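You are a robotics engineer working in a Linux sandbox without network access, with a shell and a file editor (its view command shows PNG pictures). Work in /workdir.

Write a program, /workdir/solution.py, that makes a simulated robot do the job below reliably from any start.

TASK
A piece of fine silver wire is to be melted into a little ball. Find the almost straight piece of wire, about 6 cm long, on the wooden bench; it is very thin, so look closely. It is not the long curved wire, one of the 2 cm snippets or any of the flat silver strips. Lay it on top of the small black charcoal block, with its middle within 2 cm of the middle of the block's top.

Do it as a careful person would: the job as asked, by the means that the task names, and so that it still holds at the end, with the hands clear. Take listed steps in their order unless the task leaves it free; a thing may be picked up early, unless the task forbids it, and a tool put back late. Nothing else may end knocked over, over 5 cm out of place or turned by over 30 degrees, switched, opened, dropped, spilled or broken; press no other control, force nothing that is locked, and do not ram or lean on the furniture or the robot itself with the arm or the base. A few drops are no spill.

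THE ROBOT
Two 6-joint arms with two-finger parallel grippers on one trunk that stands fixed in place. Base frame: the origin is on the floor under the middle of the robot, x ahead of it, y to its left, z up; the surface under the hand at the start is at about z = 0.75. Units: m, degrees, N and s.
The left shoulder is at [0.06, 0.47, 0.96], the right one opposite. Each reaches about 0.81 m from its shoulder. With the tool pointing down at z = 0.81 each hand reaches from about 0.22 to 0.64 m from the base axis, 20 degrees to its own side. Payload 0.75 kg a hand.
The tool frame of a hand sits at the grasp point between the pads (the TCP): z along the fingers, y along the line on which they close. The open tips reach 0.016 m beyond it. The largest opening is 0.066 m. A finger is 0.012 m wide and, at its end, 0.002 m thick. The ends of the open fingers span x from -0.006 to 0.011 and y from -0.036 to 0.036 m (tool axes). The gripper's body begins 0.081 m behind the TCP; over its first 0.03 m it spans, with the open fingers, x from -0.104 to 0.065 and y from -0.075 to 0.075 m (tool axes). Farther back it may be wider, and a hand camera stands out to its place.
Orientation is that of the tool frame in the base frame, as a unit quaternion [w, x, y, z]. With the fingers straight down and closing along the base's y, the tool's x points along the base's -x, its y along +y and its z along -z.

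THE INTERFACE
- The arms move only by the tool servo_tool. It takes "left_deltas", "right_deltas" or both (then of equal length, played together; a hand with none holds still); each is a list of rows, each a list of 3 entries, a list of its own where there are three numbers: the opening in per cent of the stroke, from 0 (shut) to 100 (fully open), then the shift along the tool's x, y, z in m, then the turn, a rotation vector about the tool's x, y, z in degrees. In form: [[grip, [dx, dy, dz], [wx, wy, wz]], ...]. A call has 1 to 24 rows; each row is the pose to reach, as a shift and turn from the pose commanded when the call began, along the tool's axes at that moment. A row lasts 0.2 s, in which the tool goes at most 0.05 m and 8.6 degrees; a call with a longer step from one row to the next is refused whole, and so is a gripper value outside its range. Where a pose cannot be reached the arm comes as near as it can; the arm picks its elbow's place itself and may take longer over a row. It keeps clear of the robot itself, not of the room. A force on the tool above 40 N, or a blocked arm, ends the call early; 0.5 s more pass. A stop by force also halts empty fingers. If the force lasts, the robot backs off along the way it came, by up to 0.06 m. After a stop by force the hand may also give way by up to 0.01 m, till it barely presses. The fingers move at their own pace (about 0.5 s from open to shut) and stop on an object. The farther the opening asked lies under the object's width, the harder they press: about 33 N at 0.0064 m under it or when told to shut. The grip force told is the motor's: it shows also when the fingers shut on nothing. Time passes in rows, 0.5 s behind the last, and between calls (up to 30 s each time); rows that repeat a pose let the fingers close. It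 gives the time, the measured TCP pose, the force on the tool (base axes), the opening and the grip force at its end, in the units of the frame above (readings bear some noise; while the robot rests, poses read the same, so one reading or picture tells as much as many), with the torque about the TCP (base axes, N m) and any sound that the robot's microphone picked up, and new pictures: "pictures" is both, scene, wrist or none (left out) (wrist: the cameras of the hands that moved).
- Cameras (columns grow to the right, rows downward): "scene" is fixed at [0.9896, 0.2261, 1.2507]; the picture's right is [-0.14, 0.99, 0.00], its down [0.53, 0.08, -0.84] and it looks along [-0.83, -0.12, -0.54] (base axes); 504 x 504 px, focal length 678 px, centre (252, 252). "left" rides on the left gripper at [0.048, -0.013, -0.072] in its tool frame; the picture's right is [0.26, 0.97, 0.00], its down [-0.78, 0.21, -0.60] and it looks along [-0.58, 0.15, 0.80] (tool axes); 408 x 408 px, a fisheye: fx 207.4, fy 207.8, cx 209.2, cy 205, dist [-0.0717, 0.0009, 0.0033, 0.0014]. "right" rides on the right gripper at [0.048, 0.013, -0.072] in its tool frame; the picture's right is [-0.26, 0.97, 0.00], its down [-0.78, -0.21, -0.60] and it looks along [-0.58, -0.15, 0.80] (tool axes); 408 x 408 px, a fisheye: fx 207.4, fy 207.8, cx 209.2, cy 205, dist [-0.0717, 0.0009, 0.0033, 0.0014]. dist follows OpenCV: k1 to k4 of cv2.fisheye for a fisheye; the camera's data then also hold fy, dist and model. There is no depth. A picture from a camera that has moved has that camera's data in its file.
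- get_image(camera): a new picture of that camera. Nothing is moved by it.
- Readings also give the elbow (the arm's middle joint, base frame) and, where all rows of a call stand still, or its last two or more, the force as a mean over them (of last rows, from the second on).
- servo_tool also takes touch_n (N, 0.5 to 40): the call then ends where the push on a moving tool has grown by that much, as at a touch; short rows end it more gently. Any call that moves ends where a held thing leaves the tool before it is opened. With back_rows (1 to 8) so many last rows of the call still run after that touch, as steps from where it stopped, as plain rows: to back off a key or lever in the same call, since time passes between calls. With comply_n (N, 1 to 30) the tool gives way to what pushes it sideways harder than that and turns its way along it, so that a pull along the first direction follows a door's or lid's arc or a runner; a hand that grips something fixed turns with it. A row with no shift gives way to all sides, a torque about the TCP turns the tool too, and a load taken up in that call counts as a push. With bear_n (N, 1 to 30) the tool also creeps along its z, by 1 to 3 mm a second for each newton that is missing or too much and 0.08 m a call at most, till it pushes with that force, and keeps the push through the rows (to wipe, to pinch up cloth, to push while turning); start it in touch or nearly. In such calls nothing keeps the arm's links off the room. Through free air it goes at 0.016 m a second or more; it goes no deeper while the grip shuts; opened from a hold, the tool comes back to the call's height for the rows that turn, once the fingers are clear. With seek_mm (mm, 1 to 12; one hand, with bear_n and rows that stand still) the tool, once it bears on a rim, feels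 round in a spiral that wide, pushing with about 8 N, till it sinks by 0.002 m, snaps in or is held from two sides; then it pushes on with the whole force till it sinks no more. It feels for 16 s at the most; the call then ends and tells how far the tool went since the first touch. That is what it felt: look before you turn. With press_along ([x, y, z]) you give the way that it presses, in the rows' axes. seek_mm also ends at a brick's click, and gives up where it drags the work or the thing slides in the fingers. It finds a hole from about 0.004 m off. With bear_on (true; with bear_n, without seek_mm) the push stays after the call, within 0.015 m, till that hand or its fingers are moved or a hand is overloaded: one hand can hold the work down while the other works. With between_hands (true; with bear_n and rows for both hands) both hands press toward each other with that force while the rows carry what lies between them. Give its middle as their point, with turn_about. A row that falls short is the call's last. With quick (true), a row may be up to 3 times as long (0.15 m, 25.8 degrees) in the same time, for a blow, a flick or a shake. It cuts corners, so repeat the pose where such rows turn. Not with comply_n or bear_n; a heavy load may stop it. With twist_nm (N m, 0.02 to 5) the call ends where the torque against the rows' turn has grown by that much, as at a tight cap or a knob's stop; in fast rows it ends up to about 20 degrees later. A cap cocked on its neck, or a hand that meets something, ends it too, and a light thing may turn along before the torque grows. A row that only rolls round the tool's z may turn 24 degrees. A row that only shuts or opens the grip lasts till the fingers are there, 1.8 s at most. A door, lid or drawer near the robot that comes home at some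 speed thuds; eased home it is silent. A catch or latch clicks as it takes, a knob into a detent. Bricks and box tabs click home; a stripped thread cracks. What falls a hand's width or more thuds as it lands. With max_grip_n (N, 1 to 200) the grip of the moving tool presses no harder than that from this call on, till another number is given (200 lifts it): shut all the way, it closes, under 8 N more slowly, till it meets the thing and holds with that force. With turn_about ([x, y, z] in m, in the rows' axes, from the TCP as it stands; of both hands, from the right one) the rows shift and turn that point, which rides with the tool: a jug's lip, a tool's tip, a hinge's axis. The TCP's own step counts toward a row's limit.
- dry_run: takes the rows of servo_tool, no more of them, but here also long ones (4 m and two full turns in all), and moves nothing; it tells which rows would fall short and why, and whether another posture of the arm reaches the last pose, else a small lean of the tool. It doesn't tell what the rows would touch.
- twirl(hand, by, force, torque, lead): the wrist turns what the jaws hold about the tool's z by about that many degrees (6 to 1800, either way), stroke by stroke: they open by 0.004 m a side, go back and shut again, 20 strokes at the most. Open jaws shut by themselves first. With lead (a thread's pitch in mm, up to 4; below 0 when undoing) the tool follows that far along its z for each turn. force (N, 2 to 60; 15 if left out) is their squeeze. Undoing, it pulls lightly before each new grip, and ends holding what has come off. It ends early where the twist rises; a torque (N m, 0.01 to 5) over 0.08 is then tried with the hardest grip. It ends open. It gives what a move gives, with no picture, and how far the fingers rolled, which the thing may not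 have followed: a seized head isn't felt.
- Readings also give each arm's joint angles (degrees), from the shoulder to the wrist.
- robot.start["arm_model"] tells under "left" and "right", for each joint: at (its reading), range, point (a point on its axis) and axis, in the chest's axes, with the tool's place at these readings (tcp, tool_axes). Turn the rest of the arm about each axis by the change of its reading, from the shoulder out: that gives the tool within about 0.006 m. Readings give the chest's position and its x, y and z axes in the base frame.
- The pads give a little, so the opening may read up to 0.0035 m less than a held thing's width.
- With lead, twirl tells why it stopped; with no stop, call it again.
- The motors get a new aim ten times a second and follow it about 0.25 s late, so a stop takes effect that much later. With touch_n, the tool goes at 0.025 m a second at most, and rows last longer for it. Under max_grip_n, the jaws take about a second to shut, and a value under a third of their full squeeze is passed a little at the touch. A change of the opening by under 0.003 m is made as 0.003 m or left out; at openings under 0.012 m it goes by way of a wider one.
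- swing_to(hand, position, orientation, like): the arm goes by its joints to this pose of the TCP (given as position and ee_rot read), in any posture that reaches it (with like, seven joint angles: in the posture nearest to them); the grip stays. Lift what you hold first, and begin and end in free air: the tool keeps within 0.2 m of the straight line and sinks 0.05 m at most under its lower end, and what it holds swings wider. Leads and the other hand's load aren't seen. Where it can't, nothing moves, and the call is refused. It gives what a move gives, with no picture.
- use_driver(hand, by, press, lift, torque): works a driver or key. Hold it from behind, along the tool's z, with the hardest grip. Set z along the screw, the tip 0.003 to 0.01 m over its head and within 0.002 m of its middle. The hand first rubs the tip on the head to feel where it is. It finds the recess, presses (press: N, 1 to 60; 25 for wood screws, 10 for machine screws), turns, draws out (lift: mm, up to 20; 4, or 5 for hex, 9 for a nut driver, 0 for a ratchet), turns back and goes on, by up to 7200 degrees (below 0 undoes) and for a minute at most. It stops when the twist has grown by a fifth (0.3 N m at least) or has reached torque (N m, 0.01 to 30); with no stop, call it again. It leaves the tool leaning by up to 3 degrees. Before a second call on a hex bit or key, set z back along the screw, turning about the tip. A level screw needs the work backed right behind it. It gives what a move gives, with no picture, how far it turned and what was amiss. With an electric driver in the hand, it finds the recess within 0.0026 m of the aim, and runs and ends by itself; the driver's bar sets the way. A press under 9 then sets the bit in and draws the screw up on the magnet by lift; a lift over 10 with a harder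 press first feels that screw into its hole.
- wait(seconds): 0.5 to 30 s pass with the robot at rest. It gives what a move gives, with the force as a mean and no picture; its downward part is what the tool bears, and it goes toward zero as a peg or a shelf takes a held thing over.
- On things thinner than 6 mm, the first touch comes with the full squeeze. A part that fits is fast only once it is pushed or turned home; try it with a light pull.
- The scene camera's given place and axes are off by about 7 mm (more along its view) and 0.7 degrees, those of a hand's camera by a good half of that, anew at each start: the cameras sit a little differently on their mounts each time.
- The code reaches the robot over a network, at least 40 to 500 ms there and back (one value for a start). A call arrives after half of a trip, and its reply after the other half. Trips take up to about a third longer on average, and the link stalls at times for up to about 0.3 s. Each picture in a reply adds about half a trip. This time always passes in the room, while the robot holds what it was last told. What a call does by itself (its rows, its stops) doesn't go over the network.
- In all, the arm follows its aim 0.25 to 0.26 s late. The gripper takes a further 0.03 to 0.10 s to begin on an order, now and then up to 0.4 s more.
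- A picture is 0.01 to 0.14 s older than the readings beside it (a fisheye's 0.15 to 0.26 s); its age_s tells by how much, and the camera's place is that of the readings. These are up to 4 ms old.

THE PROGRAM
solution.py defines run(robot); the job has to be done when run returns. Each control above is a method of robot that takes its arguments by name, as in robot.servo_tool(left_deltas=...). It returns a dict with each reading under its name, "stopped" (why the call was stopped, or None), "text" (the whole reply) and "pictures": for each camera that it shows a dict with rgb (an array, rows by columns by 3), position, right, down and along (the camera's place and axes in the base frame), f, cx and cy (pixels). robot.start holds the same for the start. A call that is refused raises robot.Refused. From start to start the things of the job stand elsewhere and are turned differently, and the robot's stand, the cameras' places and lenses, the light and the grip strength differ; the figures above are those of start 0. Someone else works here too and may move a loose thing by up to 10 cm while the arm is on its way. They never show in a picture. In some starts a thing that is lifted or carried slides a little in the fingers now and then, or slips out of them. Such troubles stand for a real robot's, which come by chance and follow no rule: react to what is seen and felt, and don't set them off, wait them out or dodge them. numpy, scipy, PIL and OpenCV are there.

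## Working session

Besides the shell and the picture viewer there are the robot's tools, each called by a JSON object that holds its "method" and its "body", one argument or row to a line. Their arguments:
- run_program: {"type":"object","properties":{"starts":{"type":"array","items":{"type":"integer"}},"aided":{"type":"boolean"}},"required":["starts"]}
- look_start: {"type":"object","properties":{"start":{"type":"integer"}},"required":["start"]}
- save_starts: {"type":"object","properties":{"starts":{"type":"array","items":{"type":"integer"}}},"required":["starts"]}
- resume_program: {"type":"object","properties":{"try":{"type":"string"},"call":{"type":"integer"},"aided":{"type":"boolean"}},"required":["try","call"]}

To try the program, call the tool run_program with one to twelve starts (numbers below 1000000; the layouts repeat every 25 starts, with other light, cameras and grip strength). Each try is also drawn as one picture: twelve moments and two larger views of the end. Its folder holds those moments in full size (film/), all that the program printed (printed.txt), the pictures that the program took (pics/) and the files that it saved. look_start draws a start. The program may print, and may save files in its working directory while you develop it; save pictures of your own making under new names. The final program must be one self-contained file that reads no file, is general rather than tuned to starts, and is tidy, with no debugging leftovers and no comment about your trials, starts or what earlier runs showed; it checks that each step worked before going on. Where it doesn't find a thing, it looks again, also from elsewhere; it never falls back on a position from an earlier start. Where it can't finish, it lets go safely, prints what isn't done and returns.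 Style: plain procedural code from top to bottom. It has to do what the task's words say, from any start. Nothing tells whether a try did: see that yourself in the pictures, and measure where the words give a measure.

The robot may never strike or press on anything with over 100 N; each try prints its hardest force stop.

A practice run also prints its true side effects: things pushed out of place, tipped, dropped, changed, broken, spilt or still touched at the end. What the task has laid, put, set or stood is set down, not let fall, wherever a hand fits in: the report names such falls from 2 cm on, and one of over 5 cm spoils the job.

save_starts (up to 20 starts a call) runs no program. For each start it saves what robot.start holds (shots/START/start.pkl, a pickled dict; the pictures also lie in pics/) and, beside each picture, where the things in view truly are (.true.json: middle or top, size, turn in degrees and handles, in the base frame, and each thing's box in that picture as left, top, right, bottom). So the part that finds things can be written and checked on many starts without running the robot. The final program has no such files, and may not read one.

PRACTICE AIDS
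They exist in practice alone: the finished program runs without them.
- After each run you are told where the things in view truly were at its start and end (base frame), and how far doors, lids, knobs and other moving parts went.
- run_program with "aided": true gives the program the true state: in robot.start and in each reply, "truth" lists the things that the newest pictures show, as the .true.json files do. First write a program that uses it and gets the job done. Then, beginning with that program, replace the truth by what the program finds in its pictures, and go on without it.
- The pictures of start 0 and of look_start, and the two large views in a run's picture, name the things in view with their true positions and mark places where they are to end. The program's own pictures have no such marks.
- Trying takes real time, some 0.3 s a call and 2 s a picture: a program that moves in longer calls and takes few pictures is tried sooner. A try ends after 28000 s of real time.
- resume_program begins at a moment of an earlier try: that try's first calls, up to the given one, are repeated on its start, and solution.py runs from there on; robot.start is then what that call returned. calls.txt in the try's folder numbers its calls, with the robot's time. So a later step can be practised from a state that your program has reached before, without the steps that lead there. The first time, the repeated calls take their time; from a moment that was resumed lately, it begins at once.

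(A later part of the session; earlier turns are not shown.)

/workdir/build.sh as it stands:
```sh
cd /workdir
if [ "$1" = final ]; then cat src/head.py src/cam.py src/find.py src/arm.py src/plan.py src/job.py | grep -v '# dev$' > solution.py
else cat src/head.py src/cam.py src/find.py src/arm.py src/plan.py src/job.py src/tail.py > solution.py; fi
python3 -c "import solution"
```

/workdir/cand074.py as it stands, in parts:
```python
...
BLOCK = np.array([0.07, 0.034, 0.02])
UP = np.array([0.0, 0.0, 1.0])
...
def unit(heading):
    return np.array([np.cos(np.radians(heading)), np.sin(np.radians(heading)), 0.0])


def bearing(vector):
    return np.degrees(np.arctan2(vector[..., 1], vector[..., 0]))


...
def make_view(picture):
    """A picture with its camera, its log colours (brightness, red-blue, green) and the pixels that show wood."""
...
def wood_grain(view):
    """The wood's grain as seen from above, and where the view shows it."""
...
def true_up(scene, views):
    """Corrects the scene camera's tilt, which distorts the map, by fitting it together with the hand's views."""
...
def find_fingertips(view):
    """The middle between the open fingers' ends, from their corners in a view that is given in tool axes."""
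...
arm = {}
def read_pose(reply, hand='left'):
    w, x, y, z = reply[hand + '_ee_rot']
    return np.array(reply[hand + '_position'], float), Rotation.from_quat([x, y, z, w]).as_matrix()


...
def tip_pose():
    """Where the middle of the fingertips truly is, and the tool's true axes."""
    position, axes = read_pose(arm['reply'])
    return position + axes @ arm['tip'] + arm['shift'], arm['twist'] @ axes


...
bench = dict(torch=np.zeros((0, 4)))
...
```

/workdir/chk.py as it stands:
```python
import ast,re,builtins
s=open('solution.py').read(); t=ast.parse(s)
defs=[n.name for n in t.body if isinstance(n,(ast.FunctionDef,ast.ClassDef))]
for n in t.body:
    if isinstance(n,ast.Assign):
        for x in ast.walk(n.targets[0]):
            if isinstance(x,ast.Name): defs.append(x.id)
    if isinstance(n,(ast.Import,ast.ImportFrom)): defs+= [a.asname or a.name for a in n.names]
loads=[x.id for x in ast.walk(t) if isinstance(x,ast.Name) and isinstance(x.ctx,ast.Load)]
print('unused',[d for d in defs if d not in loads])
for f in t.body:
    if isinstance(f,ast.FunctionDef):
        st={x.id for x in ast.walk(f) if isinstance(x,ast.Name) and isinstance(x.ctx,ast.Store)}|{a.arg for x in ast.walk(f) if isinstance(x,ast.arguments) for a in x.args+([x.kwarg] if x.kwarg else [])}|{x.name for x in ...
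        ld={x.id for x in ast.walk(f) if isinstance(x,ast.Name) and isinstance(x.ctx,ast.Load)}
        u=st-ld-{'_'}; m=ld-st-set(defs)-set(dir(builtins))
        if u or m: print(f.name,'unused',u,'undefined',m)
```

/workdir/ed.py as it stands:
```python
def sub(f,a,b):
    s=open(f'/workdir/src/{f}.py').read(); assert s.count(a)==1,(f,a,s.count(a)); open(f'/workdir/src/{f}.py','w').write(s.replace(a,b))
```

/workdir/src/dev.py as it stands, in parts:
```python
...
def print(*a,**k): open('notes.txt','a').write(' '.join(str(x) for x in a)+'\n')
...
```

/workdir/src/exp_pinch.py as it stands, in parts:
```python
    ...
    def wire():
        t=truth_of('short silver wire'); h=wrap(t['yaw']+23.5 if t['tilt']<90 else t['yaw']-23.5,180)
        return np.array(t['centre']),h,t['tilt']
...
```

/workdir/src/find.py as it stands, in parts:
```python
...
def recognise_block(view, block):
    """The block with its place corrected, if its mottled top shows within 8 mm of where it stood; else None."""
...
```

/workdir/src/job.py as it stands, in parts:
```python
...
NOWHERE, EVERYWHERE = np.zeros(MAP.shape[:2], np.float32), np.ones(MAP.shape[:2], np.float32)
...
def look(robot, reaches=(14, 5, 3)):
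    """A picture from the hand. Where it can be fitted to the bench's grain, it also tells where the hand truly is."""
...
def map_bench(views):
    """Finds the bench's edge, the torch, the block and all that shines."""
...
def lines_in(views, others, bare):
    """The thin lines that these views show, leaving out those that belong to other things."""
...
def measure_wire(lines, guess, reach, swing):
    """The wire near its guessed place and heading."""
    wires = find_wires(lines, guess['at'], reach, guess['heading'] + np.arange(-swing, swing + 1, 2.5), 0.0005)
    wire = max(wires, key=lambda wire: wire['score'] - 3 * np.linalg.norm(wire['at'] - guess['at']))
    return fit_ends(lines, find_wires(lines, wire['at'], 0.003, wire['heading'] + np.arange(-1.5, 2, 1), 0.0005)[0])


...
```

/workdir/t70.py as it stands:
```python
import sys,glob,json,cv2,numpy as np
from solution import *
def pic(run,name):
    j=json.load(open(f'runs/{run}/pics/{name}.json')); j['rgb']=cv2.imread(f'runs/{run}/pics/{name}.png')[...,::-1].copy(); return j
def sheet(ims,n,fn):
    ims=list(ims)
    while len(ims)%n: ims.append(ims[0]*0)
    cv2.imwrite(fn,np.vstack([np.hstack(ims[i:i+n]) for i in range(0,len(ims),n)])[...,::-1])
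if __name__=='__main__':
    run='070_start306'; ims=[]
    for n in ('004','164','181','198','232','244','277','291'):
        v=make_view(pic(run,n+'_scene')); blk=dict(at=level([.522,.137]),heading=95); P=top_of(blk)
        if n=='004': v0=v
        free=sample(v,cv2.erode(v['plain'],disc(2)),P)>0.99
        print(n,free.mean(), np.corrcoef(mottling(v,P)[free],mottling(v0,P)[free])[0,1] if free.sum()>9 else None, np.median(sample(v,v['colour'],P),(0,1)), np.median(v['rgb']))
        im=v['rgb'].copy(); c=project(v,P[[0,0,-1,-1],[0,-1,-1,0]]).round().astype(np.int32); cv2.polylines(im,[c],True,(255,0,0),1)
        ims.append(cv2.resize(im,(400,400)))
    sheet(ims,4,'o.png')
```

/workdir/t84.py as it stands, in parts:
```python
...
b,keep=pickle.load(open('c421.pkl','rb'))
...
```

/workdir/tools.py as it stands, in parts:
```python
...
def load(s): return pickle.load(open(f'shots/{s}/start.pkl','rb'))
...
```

View /workdir/o.png

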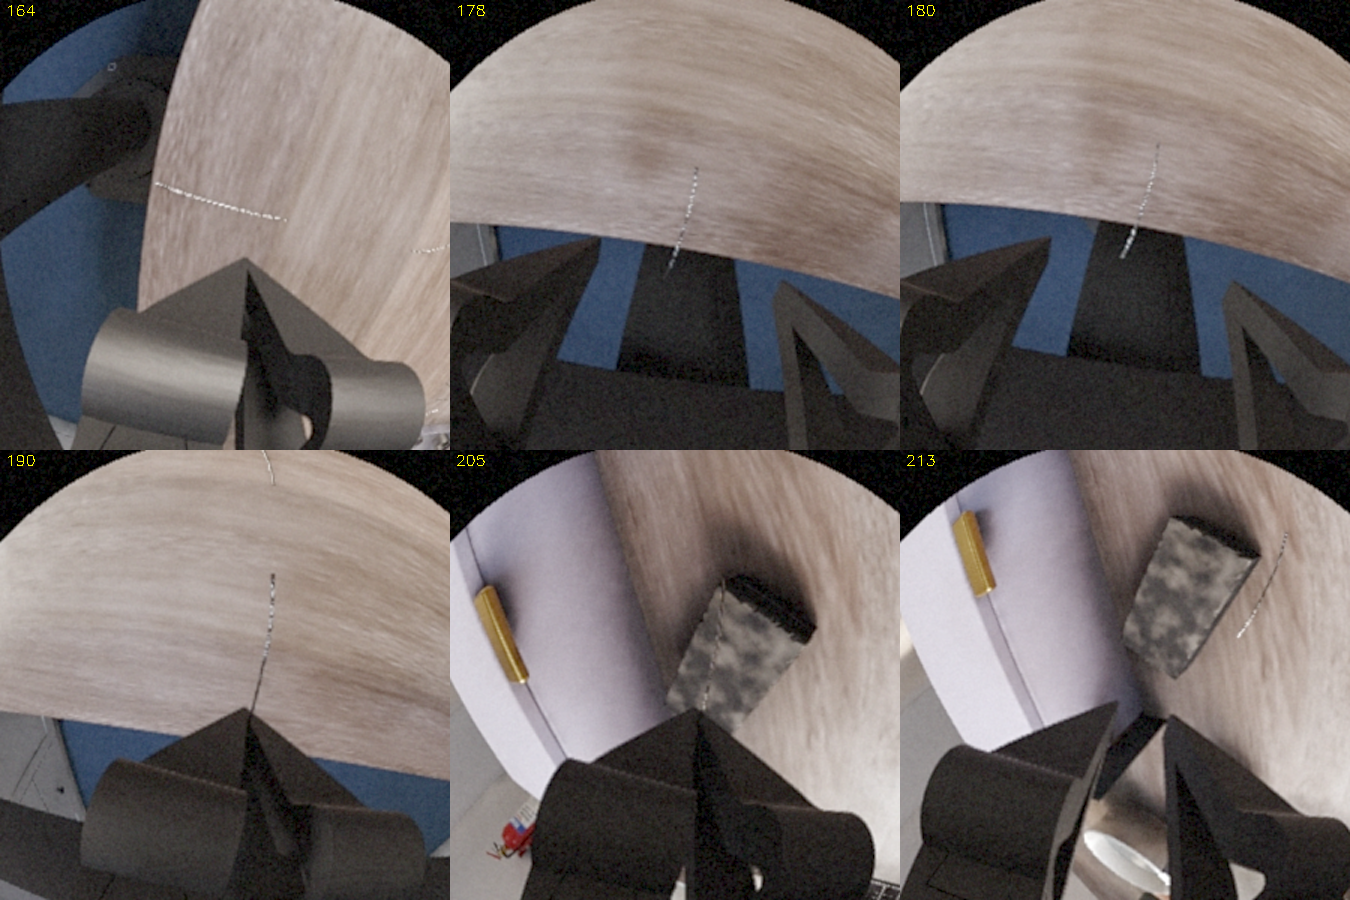

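View /workdir/o2.png

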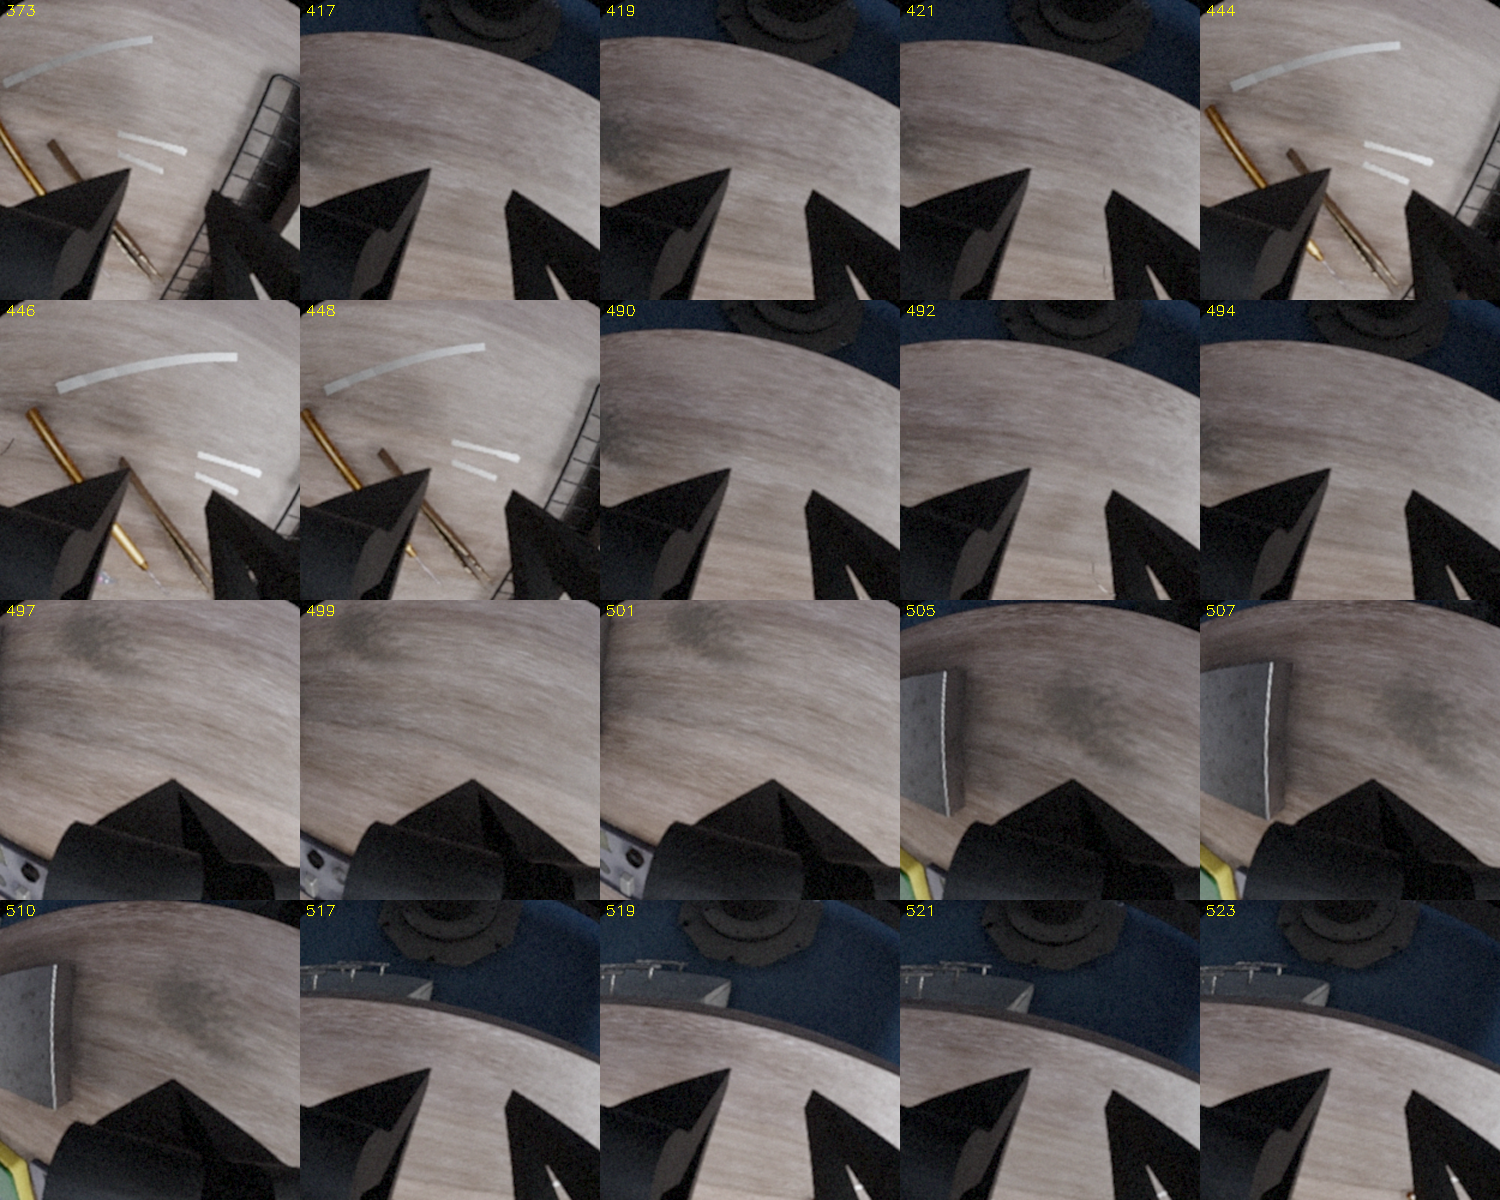

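```bash
cd /workdir; cat > t93.py <<'E'
from t70 import *
import pickle,os
run='078_start517'
start=pickle.load(open('shots/517/start.pkl','rb'))
p0,a0=read_pose(start); v0=make_view(start['pictures']['left']); M=a0.T@v0['axes']; T=a0.T@(v0['at']-p0)
names=sorted(os.path.basename(f)[:-4] for f in glob.glob(f'runs/{run}/pics/*.png') if '000_' not in f)
class R:
    def get_image(s,camera): return dict(pictures={camera:s.p})
r=R()
def setp(n,gap=0.066):
    r.p=pic(run,n); v=make_view(r.p); axes=v['axes']@M.T; pos=v['at']-axes@T
    q=Rotation.from_matrix(axes).as_quat(); arm['reply']=dict(left_position=pos,left_ee_rot=[q[3],*q[:3]],left_finger_gap=gap); return v,pos,axes
arm.update(tip=np.array([0.004,0,0.015]),shift=np.zeros(3),twist=np.eye(3))
bench['scene']=make_view(pic(run,names[0])); bench['grain']=wood_grain(bench['scene'])
v,pos,axes=setp(names[1]); arm['tip']=find_fingertips(dict(v,at=axes.T@(v['at']-pos),axes=axes.T@v['axes']))[0]
views=[]
for n in names[2:10]:
    setp(n); v=look(r,(25,10,4))
    if v['fitted']: views.append(v)
bench['scene'],*views=true_up(bench['scene'],views); map_bench(views); b=bench['block']; print(b['at'],b['heading'],BLOCK)
setp('205_left',0); v=look(r); b=recognise_block(v,b); tip,axes=tip_pose(); h=bearing(-axes[:,0]); print('tool',h,'lean',np.degrees(np.arccos(-axes[2,2])))
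setp('213_left',0.018); v=look(r); b2=recognise_block(v,b); print(b['at'],b2['at'])
for hh in (h,h+180):
    laid=dict(at=b['at']+BLOCK[2]*UP,heading=hh); w=measure_wire(lines_in([v],NOWHERE,EVERYWHERE),laid,0.015,55); d=w['at']-b2['at']
    print('top',round(w['score'],2),'along',d@unit(b['heading']),'across',d@unit(b['heading']+90),w['heading'])
E
python3 t93.py & python3 - <<'E'
from t70 import *
ims=[]
for n in '235 238 240 256 258 260 262 265 267 279 281 284'.split():
    p=pic('078_start509',n+'_left'); im=cv2.resize(p['rgb'][10:290,60:340],(400,400),interpolation=cv2.INTER_CUBIC); im=(255*(im/255)**0.7).astype('u1'); cv2.putText(im,n,(5,15),0,0.5,(255,255,0)); ims.append(im)
sheet(ims,4,'o2.png')
E
wait
```

```text
[0.615 0.192 0.75 ] 55 [0.07  0.034 0.02 ]
tool 69.02044317192426 lean 35.29451194339123
[0.615 0.192 0.75 ] [0.615 0.192 0.75 ]
top 0.38 along 0.006427360010340402 across -0.013338050991796283 55.6701375053557
top 0.38 along 0.006318949892941621 across -0.013851489963271643 235.5465055627488
```

View /workdir/o2.png

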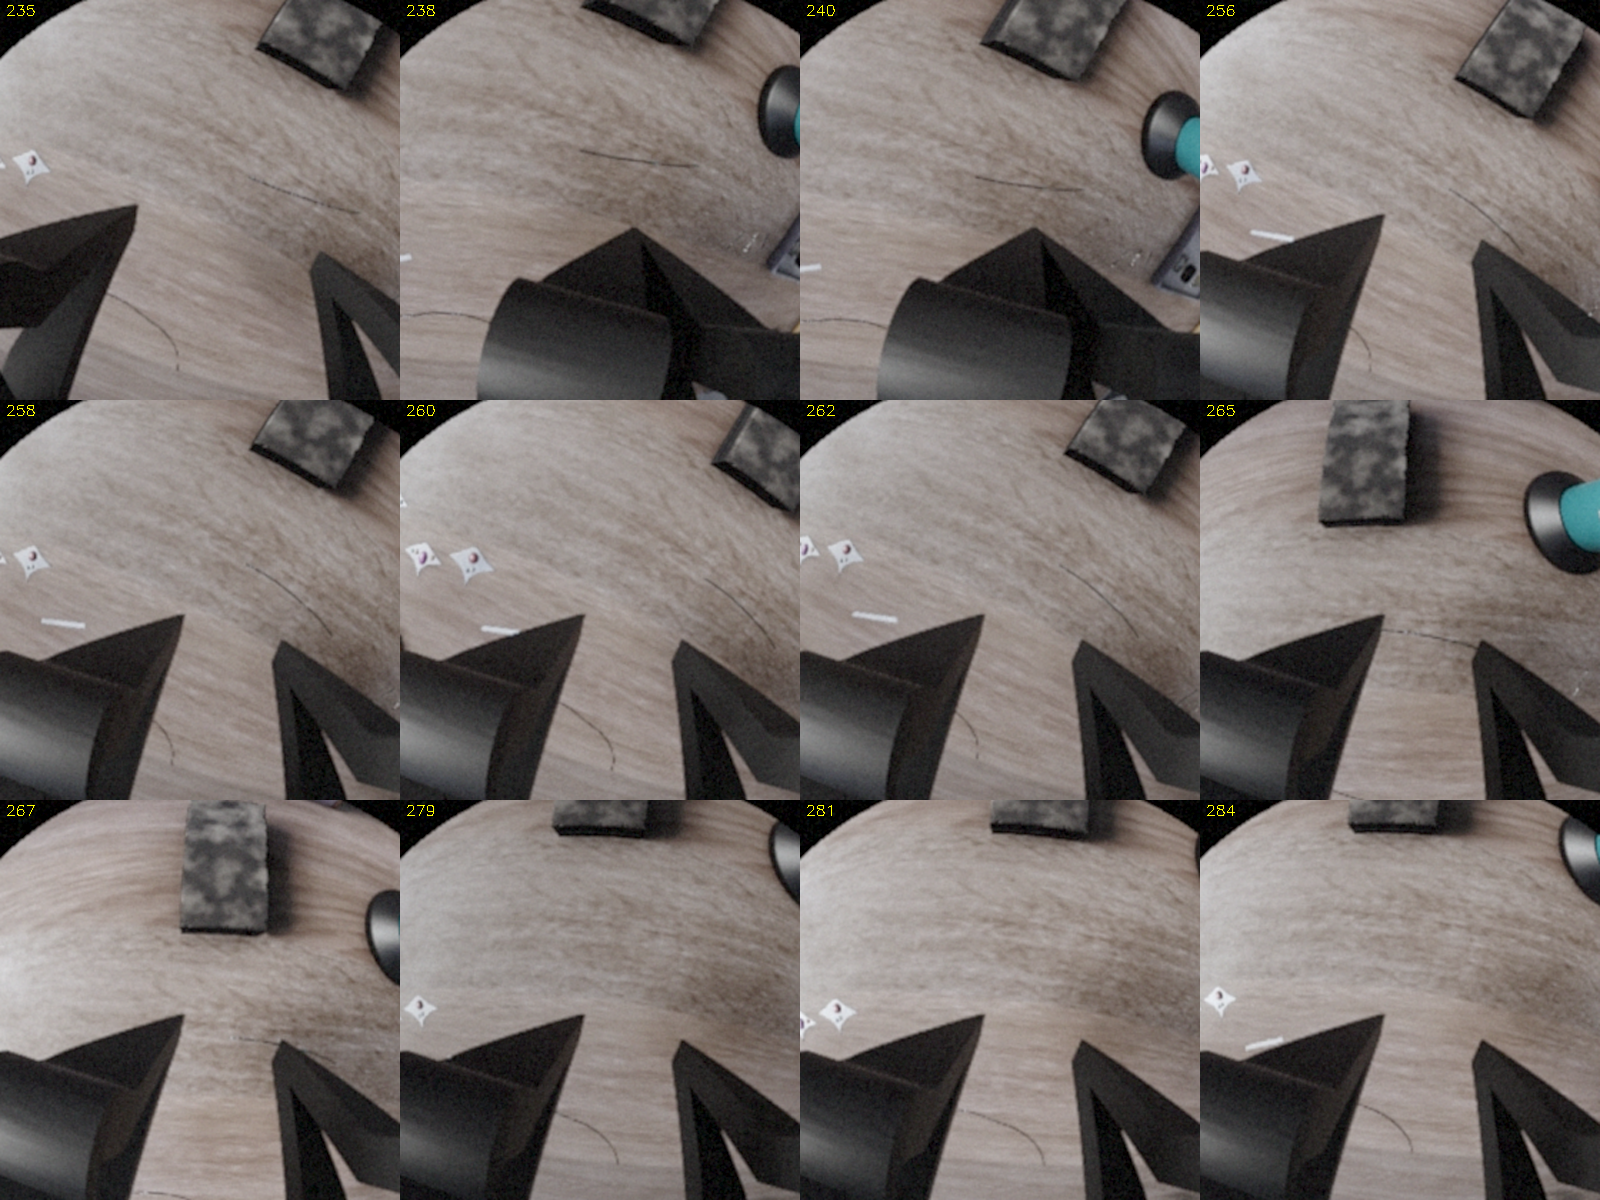

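```bash
cd /workdir; python3 - <<'E'
from ed import sub
sub('job',"""            if block and wire['score'] > 0.3 and np.linalg.norm((wire['at'] - block['at'])[:2]) < 0.019:
                return True
""","""            if block and wire['score'] > 0.3 and np.linalg.norm((wire['at'] - block['at'])[:2]) < 0.019:
                if abs((wire['at'] - block['at']) @ unit(block['heading'] + 90)) < 0.011:  # not the block's own edge
                    return True
""")
E
sh build.sh final; python3 chk.py; awk 'length>120' solution.py; python3 -c "import solution"; diff cand074.py solution.py; cp solution.py final079.py
```

```text
unused ['run']
1456c1456,1457
<                 return True
---
>                 if abs((wire['at'] - block['at']) @ unit(block['heading'] + 90)) < 0.011:  # not the block's own edge
>                     return True
```

{"method": "run_program", "body": {
  "starts": [505,506,508,510,512]
}}

```text
start 505: the program ran to its end; ended at 400 s after 200 calls; force stops 0; side effects: none; picture: runs/079_start505/film.png
truly, at the start (base frame, m): short silver wire middle [0.417, 0.021, 0.75], turned -90.0 degrees; charcoal block middle [0.529, 0.084, 0.76], turned -25.0 degrees; soldering pick middle [0.434, 0.227, 0.754], turned 43.0 degrees; brass tweezers middle [0.44, 0.271, 0.755], turned 46.0 degrees; steel bench block middle [0.35, -0.25, 0.76], turned -86.0 degrees; brass tweezers arm middle [0.439, 0.277, 0.755], turned to -0.0 degrees (shut 0.0, open 4.0); short silver offcut middle [0.394, 0.278, 0.75], turned -90.0 degrees; fourth silver bezel strip bend middle [0.358, 0.191, 0.752], turned to 0.0 degrees (shut 0.0, open 80.0); third silver bezel strip bend middle [0.352, 0.204, 0.751], turned to 0.0 degrees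 (shut 0.0, open 80.0); long silver offcut middle [0.38, 0.281, 0.75], turned -90.0 degrees; second silver bezel strip bend middle [0.345, 0.22, 0.75], turned to 0.0 degrees (shut 0.0, open 80.0); first silver bezel strip bend middle [0.336, 0.236, 0.75], turned to 0.0 degrees (shut 0.0, open 80.0); silver bezel strip middle [0.328, 0.254, 0.751], turned -90.0 degrees; purple stone middle [0.466, 0.192, 0.752], turned -90.0 degrees; silver star plate middle [0.464, 0.193, 0.75], turned -90.0 degrees; long silver wire middle [0.403, 0.146, 0.75], turned -90.0 degrees
truly, at the end (base frame, m): short silver wire middle [0.53, 0.083, 0.77], turned 144.0 degrees; charcoal block middle [0.529, 0.084, 0.76], turned -25.0 degrees; torch igniter button middle [0.585, -0.025, 0.897], slid to -0.0 (shut 0.0, open 0.005); torch gas knob middle [0.585, -0.05, 0.875], turned to 0.0 degrees (shut 0.0, open 120.0); butane blowtorch middle [0.585, -0.009, 0.821], turned -90.0 degrees; red stone middle [0.475, 0.164, 0.752], turned -60.0 degrees; silver star plate middle [0.47, 0.165, 0.75], turned -90.0 degrees; thin silver offcut middle [0.447, 0.136, 0.75], turned -90.0 degrees; purple stone middle [0.466, 0.192, 0.752], turned -90.0 degrees; silver star plate middle [0.464, 0.193, 0.75], turned -90.0 degrees; silver star plate middle [0.487, 0.226, 0.75], turned -90.0 degrees; long silver wire middle [0.403, 0.146, 0.75], turned -90.0 degrees; soldering pick middle [0.434, 0.227, 0.754], turned 43.0 degrees; lilac case lid middle [0.728, 0.146, 0.822], turned to -0.0 degrees (shut 0.0, open 105.0); brass tweezers middle [0.44, 0.271, 0.755], turned 46.0 degrees; silver wire snippet middle [0.495, -0.05, 0.75], turned -20.0 degrees
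truly, parts that move: brass tweezers arm turns from 0 (shut) to 4 (open) degrees: -0 at the start, -0 to -0 on the way, -0 at the end; fourth silver bezel strip bend turns from 0 (shut) to 80 (open) degrees: 0 at the start, 0 to 0 on the way, 0 at the end; third silver bezel strip bend turns from 0 (shut) to 80 (open) degrees: 0 at the start, 0 to 0 on the way, 0 at the end; second silver bezel strip bend turns from 0 (shut) to 80 (open) degrees: 0 at the start, 0 to 0 on the way, 0 at the end; first silver bezel strip bend turns from 0 (shut) to 80 (open) degrees: 0 at the start, 0 to 0 on the way, 0 at the end; third hand jaw turns from 0 (shut) to 10 (open) degrees: -0 at the start, -0 to -0 on the way, -0 at the end; torch igniter button slides from 0 (shut) to 5 (open) mm: -0 at the start, -0 to -0 on the way, -0 at the end; torch gas knob turns from 0 (shut) to 120 (open) degrees: 0 at the start, 0 to 0 on the way, 0 at the end
Done: the wire lies on the charcoal block.

start 506: the program ran to its end; ended at 538 s after 331 calls; force stops 0; side effects: none; picture: runs/079_start506/film.png
truly, at the start (base frame, m): short silver wire middle [0.437, 0.131, 0.75], turned -90.0 degrees; charcoal block middle [0.522, 0.137, 0.76], turned 95.0 degrees; soldering block middle [0.408, 0.456, 0.786], turned -69.0 degrees; third hand jaw middle [0.58, 0.339, 0.826], turned to -0.0 degrees (shut 0.0, open 10.0); soldering board middle [0.451, 0.465, 0.771], turned -90.0 degrees; third hand arm middle [0.59, 0.301, 0.818], turned to 0.0 degrees (shut -25.0, open 50.0); wire rack middle [0.443, 0.477, 0.757], turned -90.0 degrees; brass tweezers arm middle [0.439, 0.227, 0.755], turned to -0.0 degrees (shut 0.0, open 4.0); long silver offcut middle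 [0.38, 0.231, 0.75], turned -90.0 degrees; short silver offcut middle [0.394, 0.228, 0.75], turned -90.0 degrees; fourth silver bezel strip bend middle [0.358, 0.141, 0.752], turned to 0.0 degrees (shut 0.0, open 80.0); brass tweezers middle [0.44, 0.221, 0.755], turned 46.0 degrees; third hand swivel middle [0.61, 0.271, 0.818], turned to 0.0 degrees (shut -80.0, open 80.0); thin silver offcut middle [0.447, 0.086, 0.75], turned -90.0 degrees; third silver bezel strip bend middle [0.352, 0.154, 0.751], turned to 0.0 degrees (shut 0.0, open 80.0); clear pot middle [0.332, 0.543, 0.789], turned -90.0 degrees
truly, at the end (base frame, m): short silver wire middle [0.52, 0.137, 0.77], turned -62.0 degrees; charcoal block middle [0.522, 0.137, 0.76], turned 95.0 degrees; red stone middle [0.475, 0.114, 0.752], turned -60.0 degrees; silver star plate middle [0.47, 0.115, 0.75], turned -90.0 degrees; purple stone middle [0.466, 0.143, 0.752], turned -90.0 degrees; silver star plate middle [0.464, 0.144, 0.75], turned -90.0 degrees; white stone middle [0.49, 0.169, 0.751], turned -90.0 degrees; pink stone middle [0.489, 0.175, 0.752], turned -90.0 degrees; thin silver offcut middle [0.447, 0.086, 0.75], turned -90.0 degrees; torch gas knob middle [0.585, -0.1, 0.875], turned to 0.0 degrees (shut 0.0, open 120.0); silver star plate middle [0.486, 0.176, 0.75], turned -90.0 degrees; white stone middle [0.49, 0.181, 0.751], turned -90.0 degrees; butane blowtorch middle [0.585, -0.059, 0.821], turned -90.0 degrees; third hand swivel middle [0.61, 0.271, 0.818], turned to 0.0 degrees (shut -80.0, open 80.0); first long silver wire bend middle [0.417, 0.064, 0.75], turned to -0.0 degrees (shut 0.0, open 80.0); soldering pick middle [0.434, 0.177, 0.754], turned 43.0 degrees
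truly, parts that move: third hand jaw turns from 0 (shut) to 10 (open) degrees: -0 at the start, -0 to -0 on the way, -0 at the end; third hand arm turns from -25 (shut) to 50 (open) degrees: 0 at the start, 0 to 0 on the way, 0 at the end; brass tweezers arm turns from 0 (shut) to 4 (open) degrees: -0 at the start, -0 to -0 on the way, -0 at the end; fourth silver bezel strip bend turns from 0 (shut) to 80 (open) degrees: 0 at the start, 0 to 0 on the way, 0 at the end; third hand swivel turns from -80 (shut) to 80 (open) degrees: 0 at the start, 0 to 0 on the way, 0 at the end; third silver bezel strip bend turns from 0 (shut) to 80 (open) degrees: 0 at the start, 0 to 0 on the way, 0 at the end; torch igniter button slides from 0 (shut) to 5 (open) mm: -0 at the start, -0 to -0 on the way, -0 at the end; torch gas knob turns from 0 (shut) to 120 (open) degrees: 0 at the start, 0 to 0 on the way, 0 at the end
Done: the wire lies on the charcoal block.

start 508: the program ran to its end; ended at 617 s after 293 calls; force stops 0; side effects: none; picture: runs/079_start508/film.png
truly, at the start (base frame, m): short silver wire middle [0.518, 0.155, 0.75], turned -90.0 degrees; charcoal block middle [0.606, 0.094, 0.76], turned -169.0 degrees; third hand jaw middle [0.58, 0.339, 0.826], turned to -0.0 degrees (shut 0.0, open 10.0); third hand arm middle [0.59, 0.301, 0.818], turned to 0.0 degrees (shut -25.0, open 50.0); third long silver wire bend middle [0.394, 0.0, 0.75], turned to -0.0 degrees (shut 0.0, open 80.0); brass tweezers arm middle [0.439, 0.227, 0.755], turned to -0.0 degrees (shut 0.0, open 4.0); third hand swivel middle [0.61, 0.271, 0.818], turned to 0.0 degrees (shut -80.0, open 80.0); second long silver wire bend middle [0.415, 0.029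, 0.75], turned to -0.0 degrees (shut 0.0, open 80.0); brass tweezers middle [0.44, 0.221, 0.755], turned 46.0 degrees; soldering block middle [0.408, 0.456, 0.786], turned -69.0 degrees; short silver offcut middle [0.394, 0.228, 0.75], turned -90.0 degrees; long silver offcut middle [0.38, 0.231, 0.75], turned -90.0 degrees; soldering board middle [0.451, 0.465, 0.771], turned -90.0 degrees; silver star plate middle [0.486, 0.176, 0.75], turned -90.0 degrees; soldering pick middle [0.434, 0.177, 0.754], turned 43.0 degrees; wire rack middle [0.443, 0.477, 0.757], turned -90.0 degrees
truly, at the end (base frame, m): short silver wire middle [0.604, 0.096, 0.77], turned -20.0 degrees; charcoal block middle [0.606, 0.095, 0.76], turned -169.0 degrees; lilac case lid middle [0.728, 0.097, 0.822], turned to -0.0 degrees (shut 0.0, open 105.0); torch igniter button middle [0.585, -0.075, 0.897], slid to -0.0 (shut 0.0, open 0.005); lilac case middle [0.728, 0.097, 0.784], turned -90.0 degrees; third hand swivel middle [0.61, 0.271, 0.818], turned to 0.0 degrees (shut -80.0, open 80.0); torch gas knob middle [0.585, -0.1, 0.875], turned to 0.0 degrees (shut 0.0, open 120.0); butane blowtorch middle [0.585, -0.059, 0.821], turned -90.0 degrees; steel heat shield middle [0.711, 0.245, 0.785], turned -90.0 degrees; third hand arm middle [0.59, 0.301, 0.818], turned to 0.0 degrees (shut -25.0, open 50.0); third hand stand middle [0.61, 0.272, 0.781], turned -90.0 degrees; silver star plate middle [0.486, 0.176, 0.75], turned -90.0 degrees; silver star plate middle [0.47, 0.115, 0.75], turned -90.0 degrees; silver star plate middle [0.464, 0.144, 0.75], turned -90.0 degrees; third hand jaw middle [0.58, 0.339, 0.826], turned to -0.0 degrees (shut 0.0, open 10.0); thin silver offcut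 middle [0.447, 0.086, 0.75], turned -90.0 degrees
truly, parts that move: third hand jaw turns from 0 (shut) to 10 (open) degrees: -0 at the start, -0 to -0 on the way, -0 at the end; third hand arm turns from -25 (shut) to 50 (open) degrees: 0 at the start, 0 to 0 on the way, 0 at the end; third long silver wire bend turns from 0 (shut) to 80 (open) degrees: -0 at the start, -0 to -0 on the way, -0 at the end; brass tweezers arm turns from 0 (shut) to 4 (open) degrees: -0 at the start, -0 to -0 on the way, -0 at the end; third hand swivel turns from -80 (shut) to 80 (open) degrees: 0 at the start, 0 to 0 on the way, 0 at the end; second long silver wire bend turns from 0 (shut) to 80 (open) degrees: -0 at the start, -0 to -0 on the way, -0 at the end; vice crank turns from 0 (shut) to 3420 (open) degrees: 0 at the start, 0 to 0 on the way, 0 at the end; torch igniter button slides from 0 (shut) to 5 (open) mm: -0 at the start, -0 to -0 on the way, -0 at the end
Done: the wire lies on the charcoal block.

start 510: the program ran to its end; ended at 389 s after 201 calls; force stops 0; side effects: none; picture: runs/079_start510/film.png
truly, at the start (base frame, m): short silver wire middle [0.404, 0.121, 0.75], turned -90.0 degrees; charcoal block middle [0.537, 0.136, 0.76], turned -84.0 degrees; third hand jaw middle [0.58, 0.389, 0.826], turned to -0.0 degrees (shut 0.0, open 10.0); soldering block middle [0.408, 0.506, 0.786], turned -69.0 degrees; third hand arm middle [0.59, 0.351, 0.818], turned to 0.0 degrees (shut -25.0, open 50.0); brass tweezers arm middle [0.439, 0.277, 0.755], turned to -0.0 degrees (shut 0.0, open 4.0); long silver offcut middle [0.38, 0.281, 0.75], turned -90.0 degrees; short silver offcut middle [0.394, 0.278, 0.75], turned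 -90.0 degrees; brass tweezers middle [0.44, 0.271, 0.755], turned 46.0 degrees; soldering board middle [0.451, 0.515, 0.771], turned -90.0 degrees; third hand swivel middle [0.61, 0.321, 0.818], turned to 0.0 degrees (shut -80.0, open 80.0); wire rack middle [0.443, 0.527, 0.757], turned -90.0 degrees; silver bezel strip middle [0.328, 0.254, 0.751], turned -90.0 degrees; first silver bezel strip bend middle [0.336, 0.236, 0.75], turned to 0.0 degrees (shut 0.0, open 80.0); soldering pick middle [0.434, 0.227, 0.754], turned 43.0 degrees; second silver bezel strip bend middle [0.345, 0.22, 0.75], turned to 0.0 degrees (shut 0.0, open 80.0)
truly, at the end (base frame, m): short silver wire middle [0.535, 0.136, 0.77], turned 69.0 degrees; charcoal block middle [0.537, 0.136, 0.76], turned -84.0 degrees; torch igniter button middle [0.585, -0.025, 0.897], slid to -0.0 (shut 0.0, open 0.005); torch gas knob middle [0.585, -0.05, 0.875], turned to 0.0 degrees (shut 0.0, open 120.0); butane blowtorch middle [0.585, -0.009, 0.821], turned -90.0 degrees; red stone middle [0.475, 0.164, 0.752], turned -60.0 degrees; white stone middle [0.47, 0.163, 0.751], turned -90.0 degrees; silver star plate middle [0.47, 0.165, 0.75], turned -90.0 degrees; blue stone middle [0.468, 0.165, 0.751], turned -90.0 degrees; thin silver offcut middle [0.447, 0.136, 0.75], turned -90.0 degrees; silver star plate middle [0.464, 0.194, 0.75], turned -90.0 degrees; first long silver wire bend middle [0.417, 0.114, 0.75], turned to -0.0 degrees (shut 0.0, open 80.0); lilac case lid middle [0.728, 0.147, 0.822], turned to -0.0 degrees (shut 0.0, open 105.0); second long silver wire bend middle [0.415, 0.079, 0.75], turned to -0.0 degrees (shut 0.0, open 80.0); silver star plate middle [0.486, 0.226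, 0.75], turned -90.0 degrees; long silver wire middle [0.403, 0.146, 0.75], turned -90.0 degrees
truly, parts that move: third hand jaw turns from 0 (shut) to 10 (open) degrees: -0 at the start, -0 to -0 on the way, -0 at the end; third hand arm turns from -25 (shut) to 50 (open) degrees: 0 at the start, 0 to 0 on the way, 0 at the end; brass tweezers arm turns from 0 (shut) to 4 (open) degrees: -0 at the start, -0 to -0 on the way, -0 at the end; third hand swivel turns from -80 (shut) to 80 (open) degrees: 0 at the start, 0 to 0 on the way, 0 at the end; first silver bezel strip bend turns from 0 (shut) to 80 (open) degrees: 0 at the start, 0 to 0 on the way, 0 at the end; second silver bezel strip bend turns from 0 (shut) to 80 (open) degrees: 0 at the start, 0 to 0 on the way, 0 at the end; torch igniter button slides from 0 (shut) to 5 (open) mm: -0 at the start, -0 to -0 on the way, -0 at the end; third long silver wire bend turns from 0 (shut) to 80 (open) degrees: -0 at the start, -0 to -0 on the way, -0 at the end
Done: the wire lies on the charcoal block.

start 512: the program ran to its end; ended at 381 s after 198 calls; force stops 0; side effects: none; picture: runs/079_start512/film.png
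truly, at the start (base frame, m): short silver wire middle [0.406, 0.025, 0.751], turned -89.0 degrees; charcoal block middle [0.457, 0.107, 0.76], turned -120.0 degrees; third hand jaw middle [0.58, 0.389, 0.826], turned to -0.0 degrees (shut 0.0, open 10.0); third hand arm middle [0.59, 0.351, 0.818], turned to 0.0 degrees (shut -25.0, open 50.0); third hand swivel middle [0.61, 0.321, 0.818], turned to 0.0 degrees (shut -80.0, open 80.0); third long silver wire bend middle [0.394, 0.05, 0.75], turned to -0.0 degrees (shut 0.0, open 80.0); brass tweezers arm middle [0.439, 0.277, 0.755], turned to -0.0 degrees (shut 0.0, open 4.0); brass tweezers middle [0.44, 0.271, 0.755], turned 46.0 degrees; soldering block middle [0.408, 0.506, 0.786], turned -69.0 degrees; short silver offcut middle [0.394, 0.278, 0.75], turned -90.0 degrees; long silver offcut middle [0.38, 0.281, 0.75], turned -90.0 degrees; third hand stand middle [0.61, 0.322, 0.781], turned -90.0 degrees; soldering board middle [0.451, 0.515, 0.771], turned -90.0 degrees; silver star plate middle [0.486, 0.226, 0.75], turned -90.0 degrees; soldering pick middle [0.434, 0.227, 0.754], turned 43.0 degrees; wire rack middle [0.443, 0.527, 0.757], turned -90.0 degrees
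truly, at the end (base frame, m): short silver wire middle [0.453, 0.108, 0.771], turned 41.0 degrees; charcoal block middle [0.457, 0.107, 0.76], turned -120.0 degrees; torch igniter button middle [0.585, -0.025, 0.897], slid to -0.0 (shut 0.0, open 0.005); torch gas knob middle [0.585, -0.05, 0.875], turned to 0.0 degrees (shut 0.0, open 120.0); second long silver wire bend middle [0.414, 0.079, 0.75], turned to -0.0 degrees (shut 0.0, open 80.0); first long silver wire bend middle [0.417, 0.114, 0.75], turned to -0.0 degrees (shut 0.0, open 80.0); thin silver offcut middle [0.447, 0.136, 0.75], turned -90.0 degrees; long silver wire middle [0.403, 0.146, 0.75], turned -91.0 degrees; butane blowtorch middle [0.585, -0.009, 0.821], turned -90.0 degrees; silver star plate middle [0.47, 0.165, 0.75], turned -90.0 degrees; silver star plate middle [0.464, 0.194, 0.75], turned -90.0 degrees; soldering pick middle [0.434, 0.227, 0.754], turned 43.0 degrees; fourth silver bezel strip bend middle [0.358, 0.191, 0.752], turned to 0.0 degrees (shut 0.0, open 80.0); third silver bezel strip bend middle [0.352, 0.204, 0.751], turned to 0.0 degrees (shut 0.0, open 80.0); silver star plate middle [0.486, 0.226, 0.75], turned -90.0 degrees; second silver bezel strip bend middle [0.345, 0.22, 0.75], turned to 0.0 degrees (shut 0.0, open 80.0)
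truly, parts that move: third hand jaw turns from 0 (shut) to 10 (open) degrees: -0 at the start, -0 to -0 on the way, -0 at the end; third hand arm turns from -25 (shut) to 50 (open) degrees: 0 at the start, 0 to 0 on the way, 0 at the end; third hand swivel turns from -80 (shut) to 80 (open) degrees: 0 at the start, 0 to 0 on the way, 0 at the end; third long silver wire bend turns from 0 (shut) to 80 (open) degrees: -0 at the start, -0 to -0 on the way, 0 at the end; brass tweezers arm turns from 0 (shut) to 4 (open) degrees: -0 at the start, -0 to -0 on the way, -0 at the end; first silver bezel strip bend turns from 0 (shut) to 80 (open) degrees: 0 at the start, 0 to 0 on the way, 0 at the end; torch igniter button slides from 0 (shut) to 5 (open) mm: -0 at the start, -0 to -0 on the way, -0 at the end; torch gas knob turns from 0 (shut) to 120 (open) degrees: 0 at the start, 0 to 0 on the way, 0 at the end
Done: the wire lies on the charcoal block.
```

```bash
cd /workdir; cmp solution.py final079.py && echo same; grep -nE "note\(|pickle|open\(|truth|# dev" solution.py; python3 - <<'E'
import cv2,numpy as np,glob
ims=[]
for d in sorted(glob.glob('runs/079_*')):
    im=cv2.imread(sorted(glob.glob(d+'/pics/*_left.png'))[-1])[0:260,70:330]; im=(255*(cv2.resize(im,(390,390),interpolation=cv2.INTER_CUBIC)/255)**.6).astype('u1'); cv2.putText(im,d[-3:],(5,15),0,.5,(0,255,255)); ims.append(im)
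cv2.imwrite('o.png',np.hstack(ims))
E
```

```text
same
```

View /workdir/o.png

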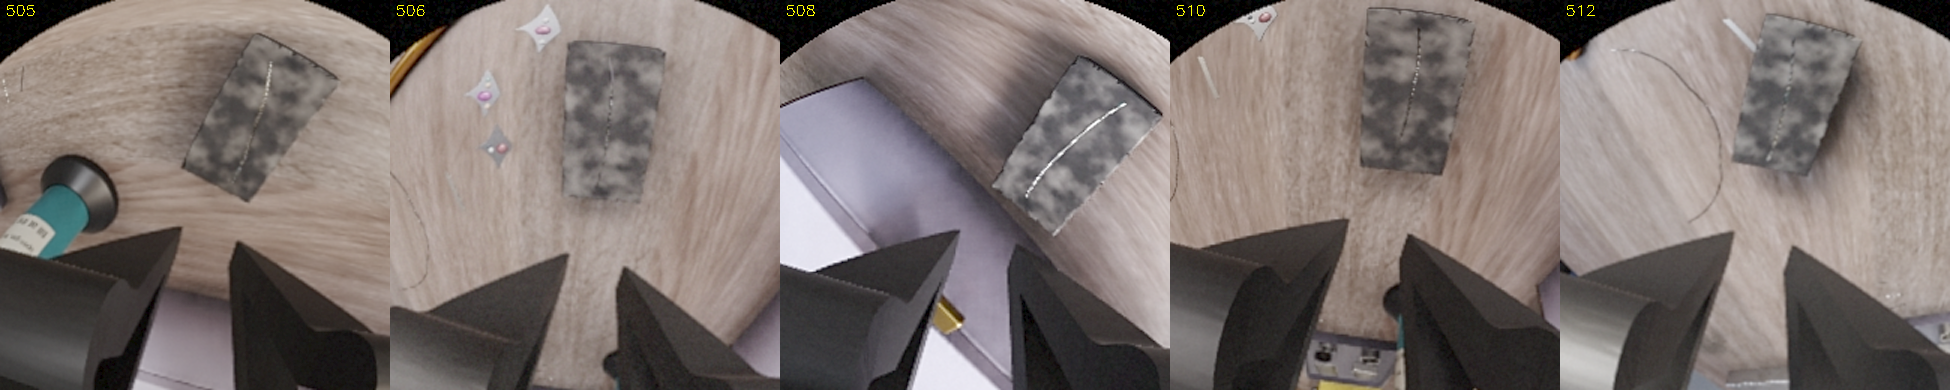

